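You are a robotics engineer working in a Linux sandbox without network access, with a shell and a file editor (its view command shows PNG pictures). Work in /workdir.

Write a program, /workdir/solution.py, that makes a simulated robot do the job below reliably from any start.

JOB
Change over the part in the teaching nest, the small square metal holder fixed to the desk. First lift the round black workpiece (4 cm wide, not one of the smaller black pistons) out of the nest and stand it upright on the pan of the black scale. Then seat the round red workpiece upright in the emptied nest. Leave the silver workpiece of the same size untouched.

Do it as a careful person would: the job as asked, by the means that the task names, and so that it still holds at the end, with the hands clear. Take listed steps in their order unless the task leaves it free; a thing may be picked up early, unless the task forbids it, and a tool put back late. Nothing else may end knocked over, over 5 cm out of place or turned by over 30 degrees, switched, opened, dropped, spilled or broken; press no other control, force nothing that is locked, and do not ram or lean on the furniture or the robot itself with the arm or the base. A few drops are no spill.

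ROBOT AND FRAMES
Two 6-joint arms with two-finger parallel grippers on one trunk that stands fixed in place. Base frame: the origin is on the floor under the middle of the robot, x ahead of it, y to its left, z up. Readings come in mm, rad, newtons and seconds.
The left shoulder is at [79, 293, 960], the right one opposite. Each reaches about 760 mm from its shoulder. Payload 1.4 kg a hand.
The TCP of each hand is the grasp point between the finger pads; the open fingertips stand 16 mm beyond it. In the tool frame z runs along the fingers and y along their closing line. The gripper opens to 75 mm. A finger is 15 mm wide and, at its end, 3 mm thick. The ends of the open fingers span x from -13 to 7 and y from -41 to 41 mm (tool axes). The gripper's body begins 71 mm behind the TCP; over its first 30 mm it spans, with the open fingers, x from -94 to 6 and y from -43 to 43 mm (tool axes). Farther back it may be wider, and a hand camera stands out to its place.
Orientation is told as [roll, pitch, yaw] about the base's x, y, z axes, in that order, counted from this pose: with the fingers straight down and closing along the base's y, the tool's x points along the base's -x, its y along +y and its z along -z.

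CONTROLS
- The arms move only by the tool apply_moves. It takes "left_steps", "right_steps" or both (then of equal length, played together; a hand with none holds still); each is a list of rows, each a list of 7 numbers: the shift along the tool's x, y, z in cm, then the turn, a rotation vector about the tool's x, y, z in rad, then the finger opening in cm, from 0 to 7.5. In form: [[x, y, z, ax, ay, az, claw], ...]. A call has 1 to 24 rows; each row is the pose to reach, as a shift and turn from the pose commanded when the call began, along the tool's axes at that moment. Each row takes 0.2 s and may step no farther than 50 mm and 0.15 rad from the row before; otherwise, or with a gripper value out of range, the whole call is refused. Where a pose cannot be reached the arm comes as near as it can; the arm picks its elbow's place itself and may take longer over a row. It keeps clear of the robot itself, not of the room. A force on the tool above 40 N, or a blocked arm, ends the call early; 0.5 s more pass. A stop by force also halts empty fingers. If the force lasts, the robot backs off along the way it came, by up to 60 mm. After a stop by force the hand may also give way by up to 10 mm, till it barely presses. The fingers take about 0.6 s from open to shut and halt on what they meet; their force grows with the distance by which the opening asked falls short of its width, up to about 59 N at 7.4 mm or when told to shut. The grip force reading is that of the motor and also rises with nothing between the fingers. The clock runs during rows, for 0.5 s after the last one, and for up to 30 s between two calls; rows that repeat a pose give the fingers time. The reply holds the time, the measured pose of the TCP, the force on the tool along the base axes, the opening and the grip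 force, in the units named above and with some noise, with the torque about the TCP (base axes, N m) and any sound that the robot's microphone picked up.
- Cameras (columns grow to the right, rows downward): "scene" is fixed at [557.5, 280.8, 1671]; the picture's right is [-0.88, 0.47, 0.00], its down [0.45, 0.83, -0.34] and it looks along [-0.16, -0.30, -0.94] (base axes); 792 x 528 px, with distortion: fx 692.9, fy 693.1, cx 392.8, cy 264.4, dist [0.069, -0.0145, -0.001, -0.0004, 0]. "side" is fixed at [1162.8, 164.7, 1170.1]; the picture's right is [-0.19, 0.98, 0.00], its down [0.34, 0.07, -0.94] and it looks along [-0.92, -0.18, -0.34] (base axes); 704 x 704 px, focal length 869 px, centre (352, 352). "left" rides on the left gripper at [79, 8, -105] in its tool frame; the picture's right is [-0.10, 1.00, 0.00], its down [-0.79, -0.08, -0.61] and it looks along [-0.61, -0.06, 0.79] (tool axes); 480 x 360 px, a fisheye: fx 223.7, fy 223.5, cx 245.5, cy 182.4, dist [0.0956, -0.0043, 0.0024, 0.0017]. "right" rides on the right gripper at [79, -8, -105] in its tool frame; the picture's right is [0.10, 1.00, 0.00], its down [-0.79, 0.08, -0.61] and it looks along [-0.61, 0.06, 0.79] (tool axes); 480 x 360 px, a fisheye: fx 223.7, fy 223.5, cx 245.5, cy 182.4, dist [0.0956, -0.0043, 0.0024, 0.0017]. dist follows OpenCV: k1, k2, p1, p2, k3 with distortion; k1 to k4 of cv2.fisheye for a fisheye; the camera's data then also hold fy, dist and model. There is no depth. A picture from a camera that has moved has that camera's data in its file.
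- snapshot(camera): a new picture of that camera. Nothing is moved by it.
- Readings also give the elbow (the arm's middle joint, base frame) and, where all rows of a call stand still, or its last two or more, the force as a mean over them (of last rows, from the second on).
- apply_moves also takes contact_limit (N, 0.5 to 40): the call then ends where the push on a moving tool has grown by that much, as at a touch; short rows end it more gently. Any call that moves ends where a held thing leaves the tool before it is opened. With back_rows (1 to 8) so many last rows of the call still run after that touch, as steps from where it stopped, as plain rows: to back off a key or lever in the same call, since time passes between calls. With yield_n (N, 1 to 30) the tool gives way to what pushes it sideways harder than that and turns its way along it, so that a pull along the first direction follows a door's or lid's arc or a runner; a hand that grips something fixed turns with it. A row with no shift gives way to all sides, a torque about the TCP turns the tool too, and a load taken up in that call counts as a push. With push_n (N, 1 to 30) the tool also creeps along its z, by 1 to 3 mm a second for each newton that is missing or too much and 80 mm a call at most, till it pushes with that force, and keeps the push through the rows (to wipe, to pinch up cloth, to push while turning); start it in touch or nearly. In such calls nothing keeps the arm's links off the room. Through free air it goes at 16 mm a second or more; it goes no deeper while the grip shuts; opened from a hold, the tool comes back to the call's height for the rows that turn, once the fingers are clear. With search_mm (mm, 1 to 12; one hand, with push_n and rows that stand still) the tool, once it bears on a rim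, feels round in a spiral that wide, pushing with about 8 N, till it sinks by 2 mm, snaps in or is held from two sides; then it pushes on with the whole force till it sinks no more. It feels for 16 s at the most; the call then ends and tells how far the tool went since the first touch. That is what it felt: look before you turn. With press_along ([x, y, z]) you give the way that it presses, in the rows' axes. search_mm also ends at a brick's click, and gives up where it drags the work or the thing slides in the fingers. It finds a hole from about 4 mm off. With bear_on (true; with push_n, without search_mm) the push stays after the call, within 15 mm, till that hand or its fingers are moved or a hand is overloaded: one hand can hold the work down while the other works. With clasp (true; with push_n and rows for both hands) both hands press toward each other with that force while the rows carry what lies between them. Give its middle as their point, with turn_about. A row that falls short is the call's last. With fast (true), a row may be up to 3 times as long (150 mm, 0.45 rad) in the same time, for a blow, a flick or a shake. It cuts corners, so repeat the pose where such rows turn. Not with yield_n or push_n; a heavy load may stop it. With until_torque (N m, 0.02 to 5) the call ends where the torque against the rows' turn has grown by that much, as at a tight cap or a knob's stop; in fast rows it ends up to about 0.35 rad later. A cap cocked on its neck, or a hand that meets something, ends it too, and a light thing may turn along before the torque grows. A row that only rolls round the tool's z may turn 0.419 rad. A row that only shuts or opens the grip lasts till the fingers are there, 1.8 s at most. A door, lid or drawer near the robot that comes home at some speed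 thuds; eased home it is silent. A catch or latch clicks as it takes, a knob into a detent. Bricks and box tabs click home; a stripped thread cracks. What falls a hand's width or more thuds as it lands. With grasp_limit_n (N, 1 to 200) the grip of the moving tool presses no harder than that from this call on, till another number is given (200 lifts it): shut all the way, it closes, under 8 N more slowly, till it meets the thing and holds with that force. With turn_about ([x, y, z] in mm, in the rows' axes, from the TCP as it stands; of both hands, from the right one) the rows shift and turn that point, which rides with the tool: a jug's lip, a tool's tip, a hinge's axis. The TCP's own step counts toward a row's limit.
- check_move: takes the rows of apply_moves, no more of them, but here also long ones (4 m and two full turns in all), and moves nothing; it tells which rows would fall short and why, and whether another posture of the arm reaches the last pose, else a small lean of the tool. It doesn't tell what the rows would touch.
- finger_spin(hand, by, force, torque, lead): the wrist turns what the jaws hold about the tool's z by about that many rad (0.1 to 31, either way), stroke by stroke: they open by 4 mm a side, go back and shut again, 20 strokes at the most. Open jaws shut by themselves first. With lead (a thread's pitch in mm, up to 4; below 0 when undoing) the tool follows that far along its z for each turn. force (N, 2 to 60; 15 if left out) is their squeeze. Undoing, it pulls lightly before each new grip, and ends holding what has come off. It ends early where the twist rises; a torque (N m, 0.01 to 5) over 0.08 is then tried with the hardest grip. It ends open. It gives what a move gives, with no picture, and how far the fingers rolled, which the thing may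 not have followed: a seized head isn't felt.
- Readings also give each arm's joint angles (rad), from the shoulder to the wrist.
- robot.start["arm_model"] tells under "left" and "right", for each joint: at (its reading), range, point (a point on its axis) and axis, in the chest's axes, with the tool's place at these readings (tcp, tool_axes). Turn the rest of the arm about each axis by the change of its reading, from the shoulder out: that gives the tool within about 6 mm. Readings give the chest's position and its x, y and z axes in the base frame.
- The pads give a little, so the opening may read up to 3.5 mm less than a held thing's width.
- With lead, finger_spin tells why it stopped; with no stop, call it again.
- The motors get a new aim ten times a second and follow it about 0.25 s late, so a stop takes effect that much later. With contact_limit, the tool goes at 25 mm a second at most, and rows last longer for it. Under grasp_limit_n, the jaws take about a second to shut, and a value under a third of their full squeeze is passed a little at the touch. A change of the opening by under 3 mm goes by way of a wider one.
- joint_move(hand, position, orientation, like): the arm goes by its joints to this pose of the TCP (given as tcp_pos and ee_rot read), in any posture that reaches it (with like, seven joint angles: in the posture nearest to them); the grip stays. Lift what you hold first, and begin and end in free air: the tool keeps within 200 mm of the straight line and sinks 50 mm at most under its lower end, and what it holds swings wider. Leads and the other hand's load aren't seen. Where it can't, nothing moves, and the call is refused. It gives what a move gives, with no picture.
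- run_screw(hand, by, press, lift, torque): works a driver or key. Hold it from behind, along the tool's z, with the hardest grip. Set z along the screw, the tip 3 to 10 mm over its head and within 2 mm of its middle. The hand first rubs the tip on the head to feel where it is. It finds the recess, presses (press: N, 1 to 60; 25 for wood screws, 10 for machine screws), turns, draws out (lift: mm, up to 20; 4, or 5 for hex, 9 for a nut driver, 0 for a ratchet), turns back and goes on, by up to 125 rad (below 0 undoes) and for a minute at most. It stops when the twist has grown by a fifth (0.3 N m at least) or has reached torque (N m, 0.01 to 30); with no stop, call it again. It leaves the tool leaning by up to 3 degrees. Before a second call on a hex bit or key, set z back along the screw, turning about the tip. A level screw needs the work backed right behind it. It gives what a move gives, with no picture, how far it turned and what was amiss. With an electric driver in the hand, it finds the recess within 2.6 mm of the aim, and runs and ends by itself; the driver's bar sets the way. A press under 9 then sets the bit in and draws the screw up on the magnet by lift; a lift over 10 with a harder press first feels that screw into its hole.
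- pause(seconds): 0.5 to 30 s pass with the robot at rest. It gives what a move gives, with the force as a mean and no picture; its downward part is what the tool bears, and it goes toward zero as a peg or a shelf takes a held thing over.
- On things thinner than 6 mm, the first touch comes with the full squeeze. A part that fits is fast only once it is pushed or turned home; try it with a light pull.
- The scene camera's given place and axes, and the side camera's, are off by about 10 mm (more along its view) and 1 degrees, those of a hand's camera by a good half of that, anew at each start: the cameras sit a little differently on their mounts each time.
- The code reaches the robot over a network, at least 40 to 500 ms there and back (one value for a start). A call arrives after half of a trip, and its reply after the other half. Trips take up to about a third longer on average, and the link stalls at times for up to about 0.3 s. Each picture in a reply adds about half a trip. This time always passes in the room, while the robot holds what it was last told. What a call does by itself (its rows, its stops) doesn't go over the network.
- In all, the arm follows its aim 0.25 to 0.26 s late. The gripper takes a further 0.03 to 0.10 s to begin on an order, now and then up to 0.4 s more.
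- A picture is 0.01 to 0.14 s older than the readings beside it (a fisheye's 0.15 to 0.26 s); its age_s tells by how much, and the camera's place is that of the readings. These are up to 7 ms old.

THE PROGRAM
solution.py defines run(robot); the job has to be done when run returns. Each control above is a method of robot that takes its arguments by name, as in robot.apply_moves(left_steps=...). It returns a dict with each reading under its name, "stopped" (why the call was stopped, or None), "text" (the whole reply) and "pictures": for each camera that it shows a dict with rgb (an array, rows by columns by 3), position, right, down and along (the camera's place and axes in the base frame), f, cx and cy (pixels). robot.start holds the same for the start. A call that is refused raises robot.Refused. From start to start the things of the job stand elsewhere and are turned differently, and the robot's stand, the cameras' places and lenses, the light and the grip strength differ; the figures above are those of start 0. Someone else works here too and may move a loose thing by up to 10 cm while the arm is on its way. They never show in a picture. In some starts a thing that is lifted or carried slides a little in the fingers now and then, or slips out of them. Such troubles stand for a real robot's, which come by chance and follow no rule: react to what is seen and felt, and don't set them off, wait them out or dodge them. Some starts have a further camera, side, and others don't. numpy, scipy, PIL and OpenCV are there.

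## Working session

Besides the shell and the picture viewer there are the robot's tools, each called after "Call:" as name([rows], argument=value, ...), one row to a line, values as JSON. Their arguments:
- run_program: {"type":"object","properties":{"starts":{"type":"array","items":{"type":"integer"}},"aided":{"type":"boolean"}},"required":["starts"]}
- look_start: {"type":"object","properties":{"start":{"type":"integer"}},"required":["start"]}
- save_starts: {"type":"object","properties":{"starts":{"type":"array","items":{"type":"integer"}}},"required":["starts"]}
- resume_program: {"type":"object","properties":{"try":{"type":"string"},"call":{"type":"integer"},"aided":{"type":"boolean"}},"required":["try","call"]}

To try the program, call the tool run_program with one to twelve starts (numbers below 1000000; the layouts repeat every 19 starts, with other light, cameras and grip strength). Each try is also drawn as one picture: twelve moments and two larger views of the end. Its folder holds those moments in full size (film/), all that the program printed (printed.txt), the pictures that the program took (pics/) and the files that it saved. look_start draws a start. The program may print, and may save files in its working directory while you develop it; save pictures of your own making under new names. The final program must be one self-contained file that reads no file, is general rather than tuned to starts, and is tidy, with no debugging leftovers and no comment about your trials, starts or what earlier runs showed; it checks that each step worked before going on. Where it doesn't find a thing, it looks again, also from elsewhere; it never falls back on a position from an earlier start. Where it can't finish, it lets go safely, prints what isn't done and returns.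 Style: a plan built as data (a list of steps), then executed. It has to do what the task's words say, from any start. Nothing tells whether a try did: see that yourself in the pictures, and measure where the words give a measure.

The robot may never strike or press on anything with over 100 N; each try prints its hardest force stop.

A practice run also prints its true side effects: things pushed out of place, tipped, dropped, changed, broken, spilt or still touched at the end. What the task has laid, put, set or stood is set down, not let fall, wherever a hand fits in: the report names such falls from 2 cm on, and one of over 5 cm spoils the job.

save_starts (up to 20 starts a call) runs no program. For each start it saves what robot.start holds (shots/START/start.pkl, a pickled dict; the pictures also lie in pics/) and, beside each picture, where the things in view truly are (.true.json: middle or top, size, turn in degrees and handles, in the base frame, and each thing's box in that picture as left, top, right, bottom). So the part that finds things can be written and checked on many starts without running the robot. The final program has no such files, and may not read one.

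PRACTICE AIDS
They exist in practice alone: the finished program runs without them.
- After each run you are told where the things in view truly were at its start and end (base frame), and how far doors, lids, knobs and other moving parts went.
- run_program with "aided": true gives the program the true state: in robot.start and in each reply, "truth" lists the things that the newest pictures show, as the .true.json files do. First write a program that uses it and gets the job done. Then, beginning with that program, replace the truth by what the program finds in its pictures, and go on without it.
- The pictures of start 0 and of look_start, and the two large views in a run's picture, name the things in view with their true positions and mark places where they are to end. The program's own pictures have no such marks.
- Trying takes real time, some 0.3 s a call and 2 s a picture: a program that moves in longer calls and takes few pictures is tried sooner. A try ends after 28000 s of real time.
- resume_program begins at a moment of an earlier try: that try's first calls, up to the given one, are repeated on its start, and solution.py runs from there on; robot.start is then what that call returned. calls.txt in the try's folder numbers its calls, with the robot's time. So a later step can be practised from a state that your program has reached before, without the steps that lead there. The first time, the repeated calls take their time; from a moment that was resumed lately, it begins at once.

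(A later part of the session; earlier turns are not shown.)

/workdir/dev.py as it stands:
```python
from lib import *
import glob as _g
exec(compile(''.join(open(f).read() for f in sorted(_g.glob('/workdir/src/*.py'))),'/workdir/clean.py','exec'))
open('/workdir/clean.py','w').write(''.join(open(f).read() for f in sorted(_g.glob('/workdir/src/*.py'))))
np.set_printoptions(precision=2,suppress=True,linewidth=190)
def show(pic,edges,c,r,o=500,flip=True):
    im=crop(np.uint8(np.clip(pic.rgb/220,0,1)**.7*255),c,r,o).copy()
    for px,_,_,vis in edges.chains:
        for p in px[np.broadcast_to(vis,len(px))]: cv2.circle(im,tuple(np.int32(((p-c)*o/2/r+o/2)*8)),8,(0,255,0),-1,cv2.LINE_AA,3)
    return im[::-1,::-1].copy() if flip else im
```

```bash
cd /workdir && cat src/c_arm.py
```

```text
# ---------------------------------------------------------------- one arm with its camera

class Arm:
    """Moves one hand by the true pose of its fingertips, as far as its camera has shown it."""

    # Edges of a finger as its camera sees them: two ends (x, y beyond the pad, z) and a count of points.
    FINGER_EDGES = [((7, 2.85, 15), (7, 7.05, -8), 14), ((7, -0.1, 15.5), (-5, 0.15, 16), 5),
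                    ((-5, 0.15, 16), (-25, 0.75, -5), 12), ((7, 0.3, 16), (7, 2.3, 16), 4)]
    FINGER_BLOCKS = [[(7, 0, 16), (7, 3, 16), (-5, 0, 16), (-25, 0.7, -5), (7, 7, -8), (7, 0, -8)],
                     [(7, 7, -8), (7, 0, -8), (-25, 0.7, -5), (7, 28, -45), (-60, 1, -40), (7, 28, -65), (-60, 1, -65)]]
    LEVER = 250.0  # mm that count as much as a rad
    GAIN = 0.65    # share of a miss that one step corrects

    def __init__(self, robot, side):
        self.robot, self.side, self.sign = robot, side, 1 if side == "left" else -1
        self.reading = robot.start
        self.model = {key: np.array(value, float) for key, value in robot.start["arm_model"][side].items()}
        self.chest = np.array(robot.start["chest position"])
        self.shoulder = self.chest + self.model["point"][0]
        self.command = self.read_pose()
        self.opening = 75.0
        self.error = np.zeros(6)  # true pose less read pose: shift in the base frame, turn in the tool frame
        self.mount = None         # the camera's true place and axes in the tool frame
        self.load = None          # the held piece
        self.hold = None          # its place in the tool frame, with its axis pointing down
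        self.width = 2 * RADIUS   # its width between the fingers
        self.parked = False

    # -- poses

    def read_pose(self):
        return np.array(self.reading[self.side + "_tcp_pos"]), tool_axes(self.reading[self.side + "_ee_rot"])

    def gap(self):
        return self.reading[self.side + "_finger_gap"]

    def pose(self, error=None):
        """The true place of the fingertips and the tool's true axes."""
        error = self.error if error is None else error
        tcp, axes = self.read_pose()
        axes = axes @ turn(error[3:])
        return tcp + error[:3] + axes @ TIP, axes

    def as_read(self, tip, axes):
        return tip - axes @ TIP - self.error[:3], axes @ turn(-self.error[3:])

    def holds(self):
        return abs(self.gap() - self.width + 1) < 4

    def setting(self, point, axes):
        """The pose with these axes at which the load's underside is over that point and its rim is as low."""
        middle, turned = self.load.frame(self.hold)
        down = axes @ turned[:, 2]
        return point + RADIUS * np.linalg.norm(down[:2]) * UP - self.load.height / 2 * down - axes @ (middle - TIP), axes

    def bearing(self, point):
        return np.arctan2(point[1] - self.shoulder[1], point[0] - self.shoulder[0])

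    def distance(self, point):
        return np.linalg.norm(point[:2] - self.shoulder[:2])

    # -- reach

    def chain(self, angles):
        """The TCP, the tool's axes and the Jacobian at these joint angles."""
        rotation, shift, points, axes = np.eye(3), self.chest, [], []
        turns = turn(self.model["axis"] * (angles - self.model["at"])[:, None])
        for point, axis, step in zip(self.model["point"], self.model["axis"], turns):
            points.append(shift + rotation @ point)
            axes.append(rotation @ axis)
            shift, rotation = shift + rotation @ (point - step @ point), rotation @ step
        tcp = shift + rotation @ self.model["tcp"]
        return tcp, rotation @ self.model["tool_axes"].T, np.c_[np.cross(axes, tcp - points), self.LEVER * np.array(axes)].T

    def reaches(self, tip, axes, bend):
        """Whether the arm takes this pose clear of its joints' ends, the elbow bent by this much at least."""
        tcp, axes = self.as_read(tip, axes)
        low, high = self.model["range"].T
        low, high = np.minimum(low + 0.08, high), np.maximum(high - 0.08, low)
        low[3] = bend
        angles = np.array([-self.sign * self.bearing(tip), 0.9, 0.0, 1.4, 0.0, 1.57, 0.0])
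        for _ in range(25):
            at, turned, jacobian = self.chain(angles)
            miss = np.r_[tcp - at, self.LEVER * turn_vector(axes @ turned.T)]
            if np.linalg.norm(miss) < 0.3:
                return True
            step = np.linalg.solve(jacobian.T @ jacobian + 25 * np.eye(7), jacobian.T @ miss)
            angles = np.clip(angles + step * min(1.0, 0.5 / np.abs(step).max()), low, high)
        return False

    def lean_to_reach(self, tip, yaw, wish, bend=0.55):
        """The lean nearest to the wished one at which the fingertips get there."""
        for lean in sorted([wish, *np.radians(np.arange(0, 72))], key=lambda lean: abs(lean - wish)):
            if self.reaches(tip, leaning(yaw, lean), bend):
                return lean
        raise Trouble(f"the {self.side} hand can't reach {np.round(tip)}")

    # -- moving

    def send(self, poses):
        """Play rows that end at these read poses."""
        tcp, axes = self.command
        rows = [[float(value) for value in (*(axes.T @ (at - tcp) / 10), *turn_vector(axes.T @ turned), self.opening / 10)]
                for at, turned in poses]
        self.parked = False
        self.reading = self.robot.apply_moves(**{self.side + "_steps": rows})
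        self.command, stopped = poses[-1], self.reading["stopped"]
        if stopped or "out of reach" in self.reading["text"]:
            self.command = self.read_pose()
        if stopped and "left the tool" in stopped and self.load is None:  # late word of a slip
            self.send(poses)
        elif stopped:
            raise Trouble(f"the {self.side} hand was stopped: {stopped}")

    def sweep(self, tcp, axes, speed):
        """Take the command along a straight line, easing in and out. speed is in mm a row."""
        begin, turned = self.command
        twist = turn_vector(turned.T @ axes)
        count = int(max(np.linalg.norm(tcp - begin) / speed, np.linalg.norm(twist) / 0.07)) + 2
        poses = [(begin + share * (tcp - begin), turned @ turn(share * twist))
                 for share in np.sin(np.pi / 2 * np.arange(1, count + 1) / count) ** 2]
        for first in range(0, count, 24):
            self.send(poses[first:first + 24])

    def glide(self, tip, axes=None, speed=20.0):
        """Go through free air; friction leaves the fingertips up to a centimetre off."""
        self.sweep(*self.as_read(tip, self.pose()[1] if axes is None else axes), speed)

    def nudge(self, shift, axes):
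        """Add a small shift to the command by small turns of the joints; the tool's axes may float a little."""
        jacobian = self.chain(np.array(self.reading[self.side + "_joint angles"]))[2]
        jacobian = jacobian[:, np.ptp(self.model["range"], axis=1) > 0]
        weights = np.repeat([1.0, 0.25], 3)
        rows = jacobian * weights[:, None]
        wanted = weights * np.r_[shift, self.GAIN * self.LEVER * turn_vector(axes @ self.pose()[1].T)]
        step = jacobian @ np.linalg.solve(rows.T @ rows + 35 ** 2 * np.eye(rows.shape[1]), rows.T @ wanted)
        self.sweep(self.command[0] + step[:3], turn(step[3:] / self.LEVER) @ self.command[1], 5.0)

    def steer(self, tip, axes, within=1.2, stride=14.0):
        """Bring the fingertips to a near place in small steps, leading the command against friction.

        Where something holds the hand up before it is there, the pressing is taken back and it returns False.
        """
        for _ in range(12):
            miss = tip - self.pose()[0]
            if np.all(np.abs(miss) < within):
                break
            if np.any(np.abs(self.command[0] - self.read_pose()[0] - 10 * UP) > [14, 14, 34]):
                self.sweep(self.read_pose()[0] - 4 * UP, self.as_read(tip, axes)[1], 10.0)
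                return False
            step = self.GAIN * miss
            step[2] = max(step[2] + np.clip(0.4 * miss[2], -0.6, 1.5), -stride)
            self.nudge(step, axes)
        return True

    def touch_down(self, tip, axes):
        """Sink toward that place, and a little past it, till the hand is borne."""
        slack = 0.0
        for _ in range(25):
            miss = tip - self.pose()[0]
            if miss[2] > 8 or slack > (4 if miss[2] > -2 else 18):
                return
            self.nudge([*np.clip(self.GAIN * miss[:2], -1.5, 1.5), -2.5], axes)
            sunk = tip[2] - miss[2] - self.pose()[0][2]
            slack = 0.0 if sunk > 1.5 else slack + 2.5 - max(sunk, 0)

    def rise_to(self, height):
        """Lift the fingertips to about this height, drawing back a little so that the elbow stays bent."""
        for _ in range(3):
            tip, axes = self.pose()
            if tip[2] > height - 8:
                return
            yaw, lean = yaw_and_lean(axes)
            above = tip + (height + 12 - tip[2]) * (UP - 0.2 * heading(yaw))
            above[2] = max(above[2], tip[2] + self.command[0][2] - self.read_pose()[0][2] + 12)
            self.glide(above, leaning(yaw, self.lean_to_reach(above, yaw, lean)), 10.0)
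        raise Trouble(f"the {self.side} hand doesn't come up")

    def set_opening(self, opening):
        self.opening = opening
        self.send([self.command] * 2)
        if self.gap() < opening - 2:  # fingers that spread against something would wedge the hand
            self.opening = max(self.gap() - 3.5, 0.0)
            self.send([self.command] * 2)

    def settle(self):
        for _ in range(6):
            before = self.read_pose()[0]
            self.reading = self.robot.pause(seconds=0.5)
            if np.linalg.norm(self.read_pose()[0] - before) < 0.6:
                return

    def park(self):
        """Draw the hand back beside the trunk, out of the fixed camera's way."""
        if self.parked:
            return
        self.rise_to(TRAVEL)
        home = np.array([250.0, self.sign * 330.0, DESK + 240]), leaning(0, 0)
        self.sweep(*home, 28.0)
        try:  # joint_move takes a pose in the base frame, so the command is known exactly afterwards
            self.reading = self.robot.joint_move(hand=self.side, position=home[0].tolist(), orientation=[0, 0, 0])
            self.command = home
        except self.robot.Refused:
            self.command = self.read_pose()
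        self.parked = True

    # -- seeing

    def snapshot(self):
        self.settle()
        return Picture(self.robot.snapshot(camera=self.side)["pictures"][self.side])

    def finger_points(self, points, gap):
        return [(np.array(points) + [0, gap / 2, 0]) * [1, side, 1] for side in (-1, 1)]

    def fit_mount(self, shots):
        """The camera's mount from (picture, gap) pairs that show the fingers, and the fit's score."""
        tcp, axes = self.read_pose()
        place, looks = (shots[-1][0].position - tcp) @ axes, axes.T @ shots[-1][0].axes

        def draw(values, full):
            chains = []
            for picture, gap in shots:
                view = View(picture, values[:3], turn(values[3:]) @ looks)
                for a, b, count in self.FINGER_EDGES:
                    for begin, end, inside in self.finger_points([a, b, (2, 2, 2)], gap):
                        chains.append((view.project(line(begin, end, count)), picture.bright, view.project(inside), True))
            return Edges(chains)

        depths = [tuple(enumerate(depth * looks[:, 2])) for depth in (-14, -7, 0, 7, 14)]
        values, _ = fit_edges(draw, [*place, 0, 0, 0], [8, 8, 8, 0, 0, 0], 32, depths)
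        values, score = fit_edges(draw, values, [6, 6, 6, 0.008, 0.008, 0.008])
        return (values[:3], turn(values[3:]) @ looks), score

    def learn_mount(self):
        """Look at the fingers against the bright desk, wide and narrow."""
        for x, y in ((400, 300), (440, 380), (400, 200), (440, 100)):
            if self.mount is not None:
                return
            self.opening = 75.0
            self.glide(np.array([x, self.sign * y, DESK + 130.0]), leaning(0, 0))
            shots = [(self.snapshot(), self.gap())]
            self.set_opening(40.0)
            mount, score = self.fit_mount(shots + [(self.snapshot(), self.gap())])
            self.mount = mount if score > 0.7 else None
        if self.mount is None:
            raise Trouble(f"the {self.side} camera doesn't show the fingers")

    def free_pixels(self, picture, with_load=True):
        view, covered = View(picture, *self.mount), np.zeros(picture.grey.shape, np.uint8)
        for block in self.FINGER_BLOCKS:
            for corners in self.finger_points(block, self.gap()):
                cv2.fillConvexPoly(covered, cv2.convexHull(np.int32(np.round(view.project(corners)))), 1)
        if self.load and with_load:
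            cv2.fillConvexPoly(covered, cv2.convexHull(np.int32(draw_things(view, {self.load: self.hold}).pixels)), 1)
        rows, columns = np.indices(covered.shape)
        covered[(rows > view.project([7, 0, -52])[1])
                | (np.hypot(columns - picture.centre[0], rows - picture.centre[1]) > 1.13 * picture.focal[0])] = 1
        return np.float32(cv2.dilate(covered, np.ones((7, 7), np.uint8)) == 0)

    def view(self, picture, error=None, free=None):
        tip, axes = self.pose(error)
        return View(picture, tip + axes @ (self.mount[0] - TIP), axes @ self.mount[1],
                    self.free_pixels(picture) if free is None else free)

    def measure(self, picture, spreads, doubt, reach, blockers):
        """Fit the hand's true pose and the things' places to a picture; keep them if every thing fits.

        spreads tells for each thing how far its place may be off, doubt (mm, rad) the same for the hand.
        """
        free, things = self.free_pixels(picture), list(spreads)
        ends = np.cumsum([6] + [len(thing.place) for thing in things])[:-1]

        def draw(values, full):
            error, *places = np.split(values, ends)
            return draw_things(self.view(picture, error, free), dict(zip(things, places)), blockers if full else None)

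        spread = np.concatenate([np.repeat(doubt, 3), *spreads.values()])
        sight = things[0].frame()[0] - self.view(picture, free=free).eye
        sight *= doubt[0] / np.linalg.norm(sight)
        moved = (0, 1, 2)
        if all(thing.loose for thing in things):
            spread[:2], spread[6:8], moved, sight = 0, doubt[0], (6, 7, 2), sight * [-1, -1, 1]
        variants = [(*zip(moved, near * sight), *enumerate(roll * doubt[1] * self.mount[1][:, 2], 3))
                    for near in (-1.2, 0, 1.2) for roll in (-1, 0, 1)]
        values, _ = fit_edges(draw, np.concatenate([self.error] + [thing.place for thing in things]),
                              spread, reach, variants)
        error, *places = np.split(values, ends)
        view, before = self.view(picture, error, free), [thing.place for thing in things]
        for thing, place in zip(things, places):
            thing.place = place
        self.scores = [draw_things(view, {thing: thing.place}, [*things, *blockers]).agreement() for thing in things]
        if (all(score >= thing.least_match for score, thing in zip(self.scores, things)) and abs(error[2]) < 30
                and np.linalg.norm(places[0][:2] - before[0][:2]) < 1.5 * doubt[0] + 10
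                and all(looks_like(view, thing, thing.place) for thing in things if isinstance(thing, Piece))):
            self.error = error
            return True
        for thing, place in zip(things, before):
            thing.place = place
        return False

    def see_load(self, picture):
        """Follow the held piece where it has slid in the fingers."""
        view = View(picture, *self.mount, self.free_pixels(picture, False))
        spread, turns = [4, 1, 4, 0.05, 0.15], [((4, angle),) for angle in (0, -0.25, 0.25)]
        kept, kept_score = fit_thing(view, self.load, self.hold, 0.5 * np.array(spread))
        slid, slid_score = fit_thing(view, self.load, self.hold, spread, reach=14, variants=turns)
        self.load_score = kept_score + slid_score * 1j
        if slid_score > max(kept_score + 0.15, 0.55):
            self.hold = slid
        elif kept_score > 0.55:
            self.hold = kept
```

```bash
cd /workdir && cat src/d_job.py; cat build.sh; cat exp2.py
```

```text
# ---------------------------------------------------------------- the job

# How far a look trusts what is known: doubt of places (mm), doubt of the hand's axes (rad), search (pixels).
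FIRST_SIGHT, NEARER, NEAR, CLOSE_UP = (18, 0.05, 45), (8, 0.03, 18), (5, 0.02, 10), (3, 0.012, 7)
TOWARD_PIECE = [(80, 90, FIRST_SIGHT), (30, 48, NEARER), (4, 22, NEAR)]  # mm short of the grip, mm above it, look
VANTAGES = [("left", 420, 60), ("right", 420, -120), ("left", 330, 200), ("left", 520, 200), ("right", 500, -300)]
GRIP_HEIGHT = 14.5            # of the fingertips above a piece's underside, so that they stay over the nest's walls
GRIP_OPENING = 54.0           # keeps the fingers off the nest's higher back wall
SLACK = 4.5                   # more than its width frees a piece, yet fits between the nest's walls
SQUEEZE = 16.0                # less than its width grips it with full force
CARRY = Nest.base + GRIP_HEIGHT + 30.0  # fingertips at this height take a piece over the nest
EASY_LEAN = np.radians(40.0)  # leaves the camera well above the things on the desk
MOST_LEAN = np.radians(46.0)  # leaves it above the surface that the piece stands on
BACK_LEAN = np.radians(-25.0)  # leaves the gripper's body above the things on the desk


class Job:
    """What is known of the things, and the steps that the plan is made of."""

    def __init__(self, robot):
        self.robot = robot
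        self.arms = {side: Arm(robot, side) for side in ("left", "right")}
        self.arm = self.arms["left"]
        self.nest, self.scale = Nest(), Scale()
        self.black, self.red = Piece("black", 22.5), Piece("red", 25.0)
        self.clutter = np.zeros(MAP.shape[:2])  # map of what stands around the piece that was found last
        self.room = None        # map of the distance to the nearest thing or edge of the desk
        self.taken_from = None  # the hand's error, place and axes when it took its load
        self.failed_grips = []  # places and yaws at which the fingers did not get to a piece
        self.toppled = False    # whether that load lay on its side or stood on its top

    def use(self, arm):
        if arm is not self.arm:
            self.arm.park()
        self.arm = arm
        arm.learn_mount()

    def clear_hands(self):
        for arm in self.arms.values():
            arm.park()

    # -- finding

    def views(self):
        """Views of the desk to search: from the fixed camera, then from the hands."""
        self.clear_hands()
        for _ in range(2):
            yield View(Picture(self.robot.snapshot(camera="scene")["pictures"]["scene"]))
        for side, x, y in VANTAGES:
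            self.use(self.arms[side])
            self.arm.opening = 75.0
            self.arm.glide(np.array([x, y, DESK + 170.0]), leaning(0, np.radians(10)))
            yield self.arm.view(self.arm.snapshot())

    def survey(self):
        nest = scale = None
        for view in self.views():
            nest = nest or seek_nest(view, self.nest, self.black)
            scale = seek_scale(view, self.scale) if scale is None else scale
            if nest and scale is not None:
                self.nest.place, self.black.place, self.scale.place = np.r_[nest[1][:2], nest[0][2]], nest[1], scale
                return
        raise Trouble("no picture shows the " + ("scale" if nest else "nest with the black workpiece"))

    def locate(self, piece):
        """Search the nest, the scale and the desk for the piece."""
        for view in self.views():
            moved = seek_scale(view, self.scale)
            self.scale.place = self.scale.place if moved is None else moved
            floors = [(self.nest.base, self.nest.bears, 0.45), (self.scale.seat()[2], self.scale.bears, 0.45),
                      (DESK, lambda spots: ~self.nest.bears(spots) & ~self.scale.bears(spots), 0.58)]
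            found = []
            for floor, bears, least in floors:
                piece.on_scale = floor == self.scale.seat()[2]
                for place, score in seek_piece(view, piece, floor, bears(MAP)):
                    if piece is self.black and self.scale.misleads(place[:3]):
                        score -= 0.2
                    if score > least and bears(place[:2]):
                        found.append((score - least, place, piece.on_scale))
            print(piece.name, [(np.round(entry[1][:3]), round(float(entry[0]), 2)) for entry in found])
            if found:
                _, piece.place, piece.on_scale = max(found, key=lambda entry: entry[0])
                desk, taken = desk_maps(view, piece)
                self.room = MAP_STEP * ndimage.distance_transform_edt(desk & ~taken)
                self.clutter = np.float32(taken) * (not piece.on_scale)
                self.clutter[ndimage.binary_dilation(self.nest.bears(MAP), iterations=3)] = 2
                self.clutter *= not self.nest.bears(piece.place[:2])
                return
        raise Trouble(f"no picture shows the {piece.name}")

    def find(self, piece, goal):
        if piece.place is None:
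            self.locate(piece)
        piece.delivered = piece.delivered and goal.seats(piece)

    def look(self, spreads, trust):
        """Take the hand's true pose and the places of these things from a picture by the hand."""
        arm, (doubt, turn_doubt, reach) = self.arm, trust
        blockers = [thing for thing in (self.nest, self.black, self.red) if thing.place is not None]
        if all(isinstance(thing, Piece) for thing in spreads):
            turn_doubt = 0.015  # one small piece tells little about the hand's axes
        for wider in (1, 2):
            picture = arm.snapshot()
            if arm.load:
                self.check_grip()
                arm.see_load(picture)
            if arm.measure(picture, spreads, (wider * doubt, turn_doubt), min(wider * reach, 60), blockers):
                return
        raise Trouble(f"the {next(iter(spreads)).name} isn't where it was")

    # -- picking up

    def check_grip(self):
        if not self.arm.holds():
            raise Trouble(f"the fingers don't hold the {self.arm.load.name}")

    def crowding(self, spot, yaw):
        """How much stands under the fingers, in the line of sight and under the camera for a grip from this side."""
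        along, across = np.moveaxis((MAP - spot[:2]) @ turn(yaw * UP)[:2, :2], 2, 0)
        areas = [(np.abs(along + 7) < 17) & (np.abs(np.abs(across) - 36) < 7),
                 (np.abs(along + 58) < 24) & (np.abs(across) < 18), np.hypot(along + 135, across) < 28]
        return [self.clutter[area].sum() / max(area.sum(), 1) for area in areas]

    def approach(self, piece, goal):
        """The yaw with the most room for the grip, and a lean that suits what comes next."""
        arm, spot, seat = self.arm, piece.place[:3], goal.seat() + (GRIP_HEIGHT + 15) * UP
        straight = arm.bearing(spot)
        yaws = straight + np.radians(np.arange(-80, 81, 10))
        if piece.lies():  # along its axis or across it
            yaws = straight + (np.arctan2(*piece.axis()[1::-1]) - straight + np.array([0, np.pi / 2])) % np.pi - np.pi / 2
        elif self.nest.bears(spot[:2]):
            yaws = np.clip(yaws, self.nest.place[2] - 0.47, self.nest.place[2] + 0.47)

        def cost(yaw):
            fingers, sight, camera = self.crowding(spot, yaw)
            awkward = not arm.reaches(spot, leaning(yaw, MOST_LEAN), 0.55)
            by_ends = piece.lies() and abs(piece.axis() @ heading(yaw)) < 0.7
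            failed = sum(np.linalg.norm(spot - at) < 20 and abs(yaw - side) < 0.3 for at, side in self.failed_grips)
            return (max(fingers, 0.15) + 0.3 * max(sight, 0.15) + 0.05 * camera + 0.1 * by_ends + 0.3 * failed
                    + abs(yaw - straight) * (0.06 + awkward))

        yaw = min(yaws, key=cost)
        lean = MOST_LEAN if piece.fell else min(arm.lean_to_reach(seat, arm.bearing(seat), EASY_LEAN), MOST_LEAN)
        return yaw, EASY_LEAN if self.crowding(spot, yaw)[2] else lean

    def pick(self, piece, goal):
        if piece.delivered:
            return
        self.use(min(self.arms.values(), key=lambda arm: max(arm.distance(piece.place), arm.distance(goal.seat()))))
        arm, (yaw, lean) = self.arm, self.approach(piece, goal)
        grip, spreads = piece.foot() + GRIP_HEIGHT * UP, {piece: [0, 0, 0, *piece.tilt_doubt()]}
        if self.nest.bears(grip[:2]):
            grip[2] += 1.0 if piece.lies() else -2.0
            spreads[self.nest] = [4, 4, 0]
        self.failed_grips.append((piece.place[:3], yaw))
        arm.rise_to(TRAVEL)
        arm.opening = GRIP_OPENING
        for short, above, trust in TOWARD_PIECE:
            stop = grip - short * heading(yaw) + above * UP
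            arm.glide(stop, leaning(yaw, arm.lean_to_reach(stop, yaw, arm.lean_to_reach(grip, yaw, lean))))
            self.look(spreads, trust)
            grip[:2] = piece.place[:2]
        axes = leaning(yaw, arm.lean_to_reach(grip + 15 * UP, yaw, lean))
        for allowed in (2.0, 3.0, 4.0):
            arm.steer(grip, axes, [1.3, 1.3, 1.5])
            self.look(spreads, CLOSE_UP)
            grip[:2] = piece.place[:2]
            if np.abs(arm.pose()[0] - grip).max() < allowed:
                self.failed_grips.pop()
                return self.lift(piece)
        raise Trouble(f"the fingers don't get down beside the {piece.name}")

    def lift(self, piece):
        arm, lay = self.arm, piece.lies()
        by_ends = lay and abs(piece.axis() @ arm.pose()[1][:, 1]) > 0.7
        arm.width = piece.height if by_ends else 2 * RADIUS
        arm.set_opening(arm.width + SLACK)
        arm.set_opening(arm.width - SQUEEZE)
        tip, axes = arm.pose()
        down = piece.axis() @ axes * ([0, 1, 0] if by_ends else [1, 0, 1])
        piece.put((TIP + (piece.place[:3] - tip) @ axes) * [1, 0, 1], -down if down[2] < 0 else down)
        arm.load, arm.hold, piece.place, piece.on_scale = piece, piece.place, None, False
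        self.taken_from = arm.error, tip, axes
        self.check_grip()
        arm.rise_to(CARRY)
        picture = arm.snapshot()
        self.check_grip()
        arm.see_load(picture)
        self.toppled = lay or (piece.fell and piece.points_to_top(View(picture, *arm.mount), arm.hold))

    def turn_over(self, piece, goal):
        """Give a toppled piece a quarter turn, near side up, and leave it on a bare spot for a new grip."""
        if piece.delivered or not self.toppled:
            return
        arm = self.arm
        handy = np.abs(np.linalg.norm(MAP - arm.shoulder[:2], axis=-1) - 355) < 50
        spot = np.r_[MAP[handy][self.room[handy].argmax()], DESK]
        if self.room[handy].max() < 2 * RADIUS:
            raise Trouble(f"the desk has no room to turn the {piece.name} over")
        axes = leaning(arm.bearing(spot) + arm.sign * np.radians(60), BACK_LEAN)
        arm.glide(np.r_[spot[:2], CARRY + 10], speed=12.0)
        arm.glide(*arm.setting(spot + 45 * UP, axes), 12.0)
        arm.steer(*arm.setting(spot + 10 * UP, axes), 4.0, 8.0)
        arm.touch_down(*arm.setting(spot - 6 * UP, axes))
        self.release()
        raise Trouble(f"the {piece.name} had toppled and needs a new grip")

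    # -- setting down

    def landing(self, goal, short=0.0, above=0.0):
        """The hand's pose with its load over the goal's seat, as upright as the reach allows.

        short is toward the goal's front, where the nest is open.
        """
        arm, seat = self.arm, goal.seat()
        down, yaw = arm.load.frame(arm.hold)[1][:, 2], arm.bearing(seat)
        upright = np.clip(np.arctan2(down[0], down[2]), np.radians(25), MOST_LEAN)
        axes = leaning(yaw, arm.lean_to_reach(seat + (GRIP_HEIGHT + 15) * UP, yaw, upright))
        return arm.setting(seat - short * goal.frame()[1][:, 0] + above * UP, axes)

    def put(self, piece, goal):
        if piece.delivered:
            return
        arm, spreads = self.arm, {goal: [0, 0, 0.05 * goal.loose]}
        tip, axes = self.landing(goal, 0, self.nest.base + 42 - goal.seat()[2])
        arm.glide(tip - 62 * heading(arm.bearing(tip)), axes, 12.0)
        self.look(spreads, FIRST_SIGHT)
        arm.glide(*self.landing(goal, 4, 33), 12.0)
        self.look(spreads, NEARER)
        for allowed in goal.LEEWAY * np.array([1.0, 1.3, 1.6, 2.0]):
            arm.steer(*self.landing(goal, 3.5, 19), [2.0, 1.5, 3.0])
            self.look(spreads, CLOSE_UP)
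            if arm.steer(*self.landing(goal, 3, 5), [3.0, 2.5, 4.0], 5.0):
                self.look(spreads, CLOSE_UP)
                arm.steer(*self.landing(goal, 1.2, 3), [1.3, 1.3, 5.0], 3.0)
                arm.touch_down(*self.landing(goal, 0.8))
                self.look(spreads, CLOSE_UP)
                miss = arm.pose()[0] - self.landing(goal)[0]
                print("down", miss)
                if np.abs(miss[:2]).max() < allowed and abs(miss[2]) < min(allowed, 5.0):
                    piece.put(goal.seat() + [*miss[:2], piece.height / 2], UP)
                    piece.on_scale, piece.delivered = goal is self.scale, True
                    return self.release()
        raise Trouble(f"the {piece.name} doesn't go down on the {goal.name}")

    def release(self):
        arm, tip = self.arm, self.arm.pose()[0]
        arm.load = None
        arm.set_opening(arm.width + SLACK)
        if not self.nest.between_walls(tip):
            arm.set_opening(GRIP_OPENING)
        arm.rise_to(tip[2] + 26)

    def check(self, piece, goal):
        """See the piece in its place: by the hand if that is still there, else from above."""
        try:
            self.look({piece: [5, 5, 2, 0, 0], goal: [0, 0, 0]}, NEAR)
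        except Trouble:
            self.locate(piece)
        print("left", goal.local(piece.foot()))
        if not goal.seats(piece):
            piece.delivered, piece.fell = False, True
            raise Trouble(f"the {piece.name} doesn't stand right on the {goal.name}")

    def confirm(self, piece, goal):
        self.locate(piece)
        if not goal.seats(piece):
            raise Trouble(f"the {piece.name} has left its place on the {goal.name}")

    def recover(self):
        """Empty the hand and get it clear: a piece that is still held goes back to where it was taken."""
        arm = self.arm
        arm.settle()
        if arm.load and arm.holds():
            arm.error, tip, axes = self.taken_from
            arm.rise_to(CARRY)
            arm.glide(np.r_[tip[:2], CARRY + 10], axes, 12.0)
            arm.steer(tip + 6 * UP, axes, [1.5, 1.5, 4.0])
            arm.touch_down(tip, axes)
        elif arm.load:
            arm.load.fell, arm.load = True, None
        if arm.holds() and arm.opening < arm.width:
            self.release()
        arm.rise_to(CARRY)


def make_plan(job):
    """The steps: title, action, its arguments, how often it may fail, and the step to go on with then."""
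    out, into = (job.black, job.scale), (job.red, job.nest)
    return [("find the nest and the scale", job.survey, (), 1, 0),
            ("find the black workpiece", job.find, out, 1, 1),
            ("lift the black workpiece out of the nest", job.pick, out, 10, 1),
            ("turn the black workpiece over if it has toppled", job.turn_over, out, 8, 1),
            ("stand the black workpiece on the scale", job.put, out, 8, 1),
            ("check the black workpiece on the scale", job.check, out, 3, 1),
            ("find the red workpiece", job.find, into, 1, 6),
            ("pick up the red workpiece", job.pick, into, 10, 6),
            ("turn the red workpiece over if it has toppled", job.turn_over, into, 8, 6),
            ("seat the red workpiece in the nest", job.put, into, 8, 6),
            ("check the red workpiece in the nest", job.check, into, 3, 6),
            ("see that the black workpiece is still on the scale", job.confirm, out, 2, 1),
            ("see that the red workpiece is still in the nest", job.confirm, into, 2, 6)]


def attempt(title, action, arguments=()):
    try:
        action(*arguments)
        return True
    except Exception as trouble:  # whatever went wrong, the hand still has to be emptied safely
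        print(f"Trouble in '{title}': {trouble}")
        return False


def run(robot):
    job = Job(robot)
    plan, index = make_plan(job), 0
    failures = [0] * len(plan)
    while index < len(plan):
        title, action, arguments, patience, go_on = plan[index]
        if attempt(title, action, arguments):
            index += 1
            continue
        failures[index] += 1
        if not any(attempt("get clear", job.recover) for _ in range(3)) or failures[index] > patience:
            break
        for piece in arguments[:1]:
            piece.place = None
        index = go_on
    attempt("draw the hands back", job.clear_hands)
    print("Not done: " + "; ".join(step[0] for step in plan[index:]) if plan[index:] else "Done.")
#!/bin/bash
cd /workdir; cat src/*.py > clean.py
if [ "$1" = clean ]; then cp clean.py solution.py; else cat clean.py recorder.py "$@" > solution.py; fi
python -m py_compile solution.py && wc -l solution.py

# experiment: let go of the load at a chosen point of the carry
_run0 = _run
def _run(robot):
    T = {t["name"]: t for t in robot.start["truth"]}
    key = int(round(T["silver workpiece"]["centre"][0]))
    what = CASES.get(key); _print("case", key, what)
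    put0 = Job.put; done = []
    def put(s, piece, goal):
        if what and piece.colour == what[0] and not done and not piece.delivered:
            done.append(1); arm = s.arm
            if piece.colour == "red":
                tip, axes = s.landing(s.nest, 0, 42); arm.glide(tip - 62 * heading(arm.bearing(tip)), axes, 12.0)
                s.look({s.nest: [0, 0, 0]}, FIRST_SIGHT)
            tip, axes = s.landing(s.nest, 0, 35); tip = tip + [what[1], what[2], 0]
            arm.glide(tip, axes, 12.0); arm.steer(tip, axes, 2.5)
            arm.opening = 50; arm.send([arm.command] * 2); arm.opening = 24; arm.send([arm.command] * 4)
            r = robot.snapshot(camera=arm.side)
            _print("dropped", [(t["centre"], t.get("size")) for t in r["truth"] if t["name"] == piece.name], "nest", T["teaching nest on the desk"]["top"])
            raise Trouble("test drop")
        put0(s, piece, goal)
    Job.put = put
    if what and len(what) == 1:
        Job.put = put0; t0 = Job.turn_over
        def turn_over(s, piece, goal):
            if piece.colour == what[0] and not done: done.append(1); s.toppled = piece.fell = True
            t0(s, piece, goal)
        Job.turn_over = turn_over
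        f0 = Job.survey
        Job.survey = lambda s: (f0(s), s.locate(s.black))
    _run0(robot)
CASES = {516: ("red", -38, 10), 561: ("red", 0, 14), 473: ("black", -10, -36), 523: ("red", 14, 0), 444: ("black", -5, -16), 478: ("red", -56, 25), 428: ("red",), 375: ("black",)}
```

```bash
cd /workdir && cat recorder.py calls.py v.py; grep -v "^\s*$" runs/019_start8/log.txt | cut -c1-220 | tail -80; ls runs/019_start8
```

```text
# ---- practice recorder (not part of the final file)
import pickle, traceback, time
np.set_printoptions(precision=1, suppress=True, linewidth=200)
_LOG, _TXT = [], []
def _say(*a): _TXT.append(" ".join(str(x) for x in a))
class _Rec:
    def __init__(s, r): s._r = r; s.start = r.start; s.Refused = r.Refused; _LOG.append(dict(r.start, kind="start"))
    def __getattr__(s, n):
        def f(**k):
            r = getattr(s._r, n)(**k); _LOG.append(dict(r, kind=n, args=k))
            if r.get("stopped"): _say("   STOP", len(_LOG) - 1, r["stopped"])
            for l in r["text"].splitlines():
                if "sound" in l.lower() or "out of reach" in l: _say("   TEXT", len(_LOG) - 1, l[:200])
            return r
        return f
def _wrap(cls, n, after):
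    if not hasattr(cls, n): return
    f = getattr(cls, n)
    def g(s, *a, **k):
        i = len(_LOG); r = f(s, *a, **k); after(s, a, r, i); return r
    setattr(cls, n, g)
def _m(s, a, r, i):
    _LOG[-1]["fit"] = dict(side=s.side, error=s.error, mount=s.mount, hold=s.hold, load=s.load and s.load.colour, ok=r, places={t.name: t.place for t in a[1]})
    _say(i - 1, "measure", s.side, [t.name[:5] for t in a[1]], r, np.round(np.array(getattr(s, "scores", 0)) * 100), "err", s.error[:3], np.degrees(s.error[3:]), "tip", s.pose()[0], np.degrees(yaw_and_lean(s.pose()[1])), [t.place[:2] for t in a[1]])
_wrap(Arm, "measure", _m)
_wrap(Arm, "see_load", lambda s, a, r, i: _say(i - 1, "load", np.round(getattr(s, "load_score", 0), 2), s.hold[:3], np.degrees(s.hold[3:]), "gap", s.gap()))
_wrap(Arm, "steer", lambda s, a, r, i: _say(i, "steer", r, len(_LOG) - i, "miss", s.pose()[0] - a[0], "lead", s.command[0] - s.read_pose()[0]))
_wrap(Arm, "glide", lambda s, a, r, i: _say(i, "glide", a[0], "miss", s.pose()[0] - a[0]))
_wrap(Arm, "touch_down", lambda s, a, r, i: _say(i, "touch", r, len(_LOG) - i, "miss", s.pose()[0] - a[0], np.diff([x[s.side + "_tcp_pos"][2] for x in _LOG[i:] if s.side + "_tcp_pos" in x])))
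_wrap(Arm, "fit_mount", lambda s, a, r, i: _say(i - 1, "mount", s.side, r[0][0], round(float(r[1]), 2)))
_wrap(Job, "approach", lambda s, a, r, i: _say("PRINT", i, "yaw off", np.round(np.degrees(r[0] - s.arm.bearing(a[0].place))), np.round(np.degrees(r[1]))))
_run = run
_print = print
def print(*a):
    import sys
    if sys.exc_info()[0] not in (None, Trouble): _print(traceback.format_exc()[-700:])
    _say("PRINT", len(_LOG) - 1, *a)
    if str(a[0])[:3] in ("Tro", "Don", "Not", "Tra"): _print(str(a[0]).replace("; the commanded pose is now the measured one", "").replace(" workpiece", "").replace(" hand was stopped: stopped in", "")[:130])
def run(robot):
    try: _run(_Rec(robot))
    except Exception: print(traceback.format_exc())
    finally:
        pickle.dump(_LOG, open("log.pkl", "wb")); open("log.txt", "w").write("\n".join(_TXT) + "\n")
import pickle,numpy as np,sys,glob
np.set_printoptions(precision=1,suppress=True,linewidth=200)
L=pickle.load(open(glob.glob(f'/workdir/runs/{sys.argv[1]}/log.pkl')[0],'rb'));s=sys.argv[2]
for i in range(int(sys.argv[3]),int(sys.argv[4])):
    r=L[i]
    if s+'_tcp_pos' in r: print(i,r['kind'][:5],r['time'],np.array(r[s+'_tcp_pos']),np.degrees(r[s+'_ee_rot']),np.array(r[s+'_force']),r[s+'_finger_gap'],r[s+'_finger_force'])
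from dev import *
import sys
# usage: v.py run idx...  : hand pictures with fitted overlays
def view_logs(run,idx,r=100,o=500,c=(240,110),overlay=True):
    L=pickle.load(open(_g.glob(f'/workdir/runs/{run}/log.pkl')[0],'rb'));ims=[]
    class R: start=L[0]
    for i in idx:
        e=L[i];cam=list(e['pictures'])[0];pic=Picture(e['pictures'][cam])
        if 'fit' in e and overlay:
            f=e['fit'];a=Arm(R,f['side']);a.reading=[x for x in L[:i] if 'left_tcp_pos' in x][-1];a.error=f['error'];a.mount=f['mount']
            th={t.name:t for t in(Nest(),Scale(),Piece('black',22.5),Piece('red',25.))}
            if f['load']: a.load=th[f['load']+' workpiece'];a.hold=f['hold']
            ch=draw_things(a.view(pic),{th[n]:p for n,p in f['places'].items()},()).chains
            if a.load: ch+=draw_things(View(pic,*a.mount,a.free_pixels(pic,False)),{a.load:a.hold},()).chains
        else: ch=[(np.zeros((1,2)),0,0,False)]
        im=show(pic,Edges(ch),np.array(c),r,o);cv2.putText(im,f'{run} {i}',(5,20),0,.6,(0,0,255),2);ims.append(im)
    return ims
import glob as _g
if __name__=='__main__':
    import os
    ims=view_logs(sys.argv[1],[int(x) for x in sys.argv[2:]],int(os.environ.get('R',100)),overlay=not os.environ.get('RAW'));save('a',tile(ims,min(3,len(ims))))
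PRINT 355 Trouble in 'pick up the red workpiece': the red workpiece isn't where it was
357 glide [552.  -21.3 844.5] miss [-1.4 -2.3 -9.4]
358 glide [544.9 -26.6 867. ] miss [ -0.9  -1.7 -10.6]
PRINT 361 red workpiece [(array([560., -17., 800.]), 0.45), (array([559., -15., 808.]), 0.15), (array([556., -13., 808.]), 0.13), (array([559., -13., 808.]), 0.09), (array([557., -17., 808.]), 0.08), (array([559., -15., 
PRINT 362 yaw off -20.0 46.0
362 glide [480.9 -30.6 890.5] miss [-2.3 -2.5  2.2]
364 measure right ['red w', 'nest'] True [93. 64.] err [-12.1 -10.1  -5.7] [-2.3  5.4 -1.6] tip [479.9 -35.9 899.2] [ 8.6 45.2] [array([559.8, -17.4]), array([564.4, -12. ])]
365 glide [530.2 -22.3 848.5] miss [-3.5 -0.9  2.6]
367 measure right ['red w', 'nest'] True [75. 60.] err [-19.1  -7.1  -9.5] [-2.6  4.5 -1.6] tip [519.9 -20.2 847.5] [ 9.6 46.8] [array([559.8, -17.4]), array([562.2, -12.7])]
368 glide [555.8 -18.1 822.5] miss [-1.2  1.1  6.1]
370 measure right ['red w', 'nest'] True [69. 60.] err [-17.1  -5.9 -11.6] [-2.4  5.4 -1.3] tip [556.4 -15.8 826.5] [ 9. 46.] [array([559.8, -17.4]), array([562.3, -13. ])]
371 steer True 3 miss [-0.9 -0.2 -0.4] lead [ 3. -1. -4.]
375 measure right ['red w', 'nest'] True [60. 52.] err [-23.7  -8.  -10.3] [-2.7  4.9 -1.5] tip [552.4 -19.6 801.5] [ 9.3 45.1] [array([559.8, -17.4]), array([558.8, -14.7])]
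376 steer True 1 miss [-1.1 -0.   1.2] lead [ 1.6 -1.6 -5.2]
378 measure right ['red w', 'nest'] True [64. 51.] err [-26.1  -8.8 -10.6] [-3.1  4.8 -1.6] tip [556.4 -18.  801.5] [10.  46.4] [array([559.8, -17.4]), array([556.4, -15.5])]
379 steer True 1 miss [-1.  -0.5  0.7] lead [ 1.3 -1.5 -5.9]
381 measure right ['red w', 'nest'] True [63. 49.] err [-24.9  -8.1 -11.1] [-2.7  5.  -1.5] tip [559.9 -17.4 800.7] [ 9.5 46.4] [array([559.8, -17.4]), array([556.8, -15.7])]
384 glide [552.  -19.3 844.5] miss [ -2.   -2.8 -14. ]
386 load (0.36+0.71j) [ 9.3  0.2 12.1] [15.  46.8] gap 38.8
387 glide [505.9 -42.  845.7] miss [-3.7  0.2 -9.3]
389 load (0.81+0.88j) [10.8 -0.4  9.4] [15.8 47.7] gap 38.8
389 measure right ['nest'] True [58.] err [-30.9 -12.9  -9.4] [-2.8  2.2 -0.6] tip [496.9 -46.2 838.4] [28.9 47.5] [array([556.8, -15.7])]
390 glide [558.   -8.9 836.2] miss [-2.8 -1.4  2.4]
392 load (0.89+0.91j) [12.4 -1.1  6.6] [16.9 49.1] gap 38.7
392 measure right ['nest'] True [57.] err [-28.3 -12.9  -7.8] [-2.7  2.6 -0.5] tip [557.6 -10.3 840.3] [29.4 45.8] [array([556.8, -15.7])]
393 steer True 9 miss [-1.  -0.1 -2.4] lead [ 3.2  2.6 14.8]
403 load (0.87+0.87j) [12.6 -1.2  6.2] [16.3 48.6] gap 38.7
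403 measure right ['nest'] True [54.] err [-28.9 -13.1  -9.4] [-2.4  2.7 -0.6] tip [559.5  -6.7 817.8] [29.7 45.3] [array([556.8, -15.7])]
404 steer True 6 miss [-0.8 -0.5 -0.5] lead [ 1.5 -0.1 -3.3]
412 load (0.87+0.87j) [12.2 -1.3  6.9] [16.8 49. ] gap 38.7
412 measure right ['nest'] True [52.] err [-30.3 -11.1  -8.1] [-2.4  2.7 -0.7] tip [559.4  -4.5 807.8] [30.  45.4] [array([556.8, -15.7])]
413 steer True 3 miss [ 0.5 -0.  -1.2] lead [ 3.3 -0.5  1.2]
416 touch None 4 miss [2.2 1.1 1.8] [ 0.4 -0.2 -0.2]
421 load (0.85+0.85j) [12.3 -1.4  6.6] [16.1 49.3] gap 38.7
421 measure right ['nest'] True [52.] err [-29.8 -10.6  -8.2] [-2.4  2.7 -0.7] tip [566.1  -4.7 804.6] [29.7 46.6] [array([556.8, -15.7])]
PRINT 421 down [1.7 1.5 2.1]
424 glide [560.7  -7.8 842.6] miss [ -2.5  -0.5 -13.3]
426 measure right ['red w', 'nest'] True [86. 57.] err [-29.1 -11.5  -9.4] [-2.6  2.9 -0.6] tip [558.8  -9.1 828.2] [29.9 45.1] [array([555.9, -12.7]), array([556.8, -15.7])]
PRINT 426 left [-0.8  3.   0.4]
427 glide [552.1 -13.  867. ] miss [ -2.8  -1.7 -13.4]
PRINT 430 black workpiece [(array([ 537., -146.,  779.]), 0.34), (array([ 536., -141.,  788.]), 0.08), (array([ 538., -142.,  788.]), 0.07), (array([ 539., -139.,  788.]), 0.05), (array([ 538., -142.,  788.]), 0.05), (ar
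PRINT 431 red workpiece [(array([570.,  -6., 800.]), 0.42), (array([568.,  -3., 808.]), 0.3), (array([570.,  -4., 808.]), 0.2), (array([567.,  -4., 808.]), 0.18), (array([569.,  -1., 808.]), 0.18), (array([571.,  -4., 80
PRINT 431 Trouble in 'see that the red workpiece is still in the nest': the red workpiece has left its place on the nest
PRINT 433 red workpiece [(array([570.,  -6., 800.]), 0.41), (array([570.,  -4., 808.]), 0.21), (array([567.,  -4., 808.]), 0.2), (array([570.,  -1., 808.]), 0.17), (array([571.,  -6., 808.]), 0.15), (array([571.,  -4., 8
PRINT 434 yaw off -20.0 46.0
434 glide [491.2 -19.5 890.5] miss [-1.4 -2.9  1.5]
436 measure right ['red w', 'nest'] False [38. 71.] err [-29.1 -11.5  -9.4] [-2.6  2.9 -0.6] tip [489.8 -22.3 892.1] [10.  45.7] [array([570. ,  -5.6]), array([556.8, -15.7])]
438 measure right ['red w', 'nest'] True [56. 73.] err [-19.4  -8.   -8.4] [-1.8  2.8 -1.6] tip [499.6 -18.9 893.2] [10.2 45.9] [array([570. ,  -5.6]), array([565.4, -10.3])]
439 glide [540.4 -10.9 848.5] miss [-3.5 -0.6  1.7]
441 measure right ['red w', 'nest'] True [83. 72.] err [-15.2  -3.5  -8.7] [-2.   2.8 -1.8] tip [541.2  -7.  849.9] [10.2 45.6] [array([570. ,  -5.6]), array([570.7,  -9.1])]
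442 glide [566.   -6.3 822.5] miss [-3.3  0.1  3.2]
444 measure right ['red w', 'nest'] True [79. 64.] err [-14.2  -2.2  -9.2] [-1.8  3.2 -1.6] tip [563.8  -4.9 825.4] [ 9.7 45.7] [array([570. ,  -5.6]), array([570.7,  -9.3])]
445 steer True 3 miss [ 0.1 -0.9  0.4] lead [ 2.2  0.1 -4.4]
449 measure right ['red w', 'nest'] True [72. 60.] err [-15.1  -2.5  -9.7] [-1.7  3.3 -1.5] tip [569.3  -7.  800.5] [ 9.4 44.9] [array([570. ,  -5.6]), array([570. ,  -9.6])]
452 glide [562.3  -6.9 844.5] miss [ -3.1  -3.4 -15.6]
454 load (0.76+0.76j) [ 6.5  0.2 16.8] [-1.1 43.5] gap 38.3
455 glide [515.5 -41.1 843.1] miss [-2.7  0.7 -9.8]
457 load (0.74+0.74j) [ 6.7  0.3 15.8] [-1.6 43. ] gap 38.3
457 measure right ['nest'] True [57.] err [-17.5  -7.   -8.9] [-2.9  1.9 -0.7] tip [510.4 -44.4 834.1] [29.9 43.3] [array([570. ,  -9.6])]
458 glide [566.2 -10.2 833.7] miss [-0.3 -1.9  2.2]
460 load (0.72+0.72j) [ 6.8  0.3 16.6] [-0.8 44.7] gap 38.3
460 measure right ['nest'] True [57.] err [-15.6  -6.6  -7. ] [-2.4  2.8 -0.7] tip [567.8 -11.8 837.8] [29.1 42.3] [array([570. ,  -9.6])]
461 steer True 3 miss [0.2 0.3 0.7] lead [-1.1  1.4 -7. ]
465 load (0.73+0.73j) [ 7.   0.1 13.7] [-1.4 39.6] gap 38.3
465 measure right ['nest'] True [54.] err [-15.5  -7.1  -7.2] [-2.4  2.7 -0.5] tip [566.3 -10.4 820.5] [29.4 42.1] [array([570. ,  -9.6])]
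466 steer True 3 miss [-0.3 -0.2  0.4] lead [ 1.8  2.3 -1.2]
470 load (0.66+0.67j) [ 6.5  0.4 17.1] [-0.4 44.8] gap 38.3
470 measure right ['nest'] True [55.] err [-15.7  -7.   -7.6] [-2.3  2.6 -0.4] tip [568.1  -9.3 804.2] [29.5 41.6] [array([570. ,  -9.6])]
471 steer True 0 miss [0.  1.2 0.2] lead [ 1.8  2.3 -1.2]
471 touch None 4 miss [2.4 1.9 1.2] [-2.2  0.  -0.2]
476 load (0.53+0.68j) [ 6.5  0.4 17.1] [-0.4 44.8] gap 38.3
476 measure right ['nest'] True [55.] err [-16.3  -6.3  -7.6] [-2.3  2.6 -0.6] tip [570.3  -8.  802.1] [29.6 43.4] [array([570. ,  -9.6])]
PRINT 476 down [1.1 2.5 1.1]
479 glide [563.2 -11.5 840.1] miss [ 0.3 -0.2 -8.2]
481 measure right ['red w', 'nest'] True [83. 56.] err [-16.1  -6.1  -8.3] [-2.6  2.7 -0.5] tip [563.4 -11.5 831. ] [30.2 43.3] [array([571.7,  -6.3]), array([570. ,  -9.6])]
PRINT 481 left [1.8 3.2 0.2]
482 glide [557.2 -15.1 867. ] miss [ -3.1  -1.2 -11.9]
PRINT 485 black workpiece [(array([ 537., -148.,  779.]), 0.24), (array([ 536., -141.,  788.]), 0.1), (array([ 538., -142.,  788.]), 0.07), (array([ 537., -142.,  788.]), 0.06), (array([ 539., -142.,  788.]), 0.05), (arr
PRINT 486 red workpiece [(array([572.,  -6., 800.]), 0.41), (array([573.,  -6., 808.]), 0.21), (array([574.,  -4., 808.]), 0.2), (array([571.,  -4., 808.]), 0.18), (array([571.,  -2., 808.]), 0.15), (array([573.,  -7., 8
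PRINT 486 Done.
calls.txt
film
film.png
log.pkl
log.txt
pics
printed.txt
solution.py
```

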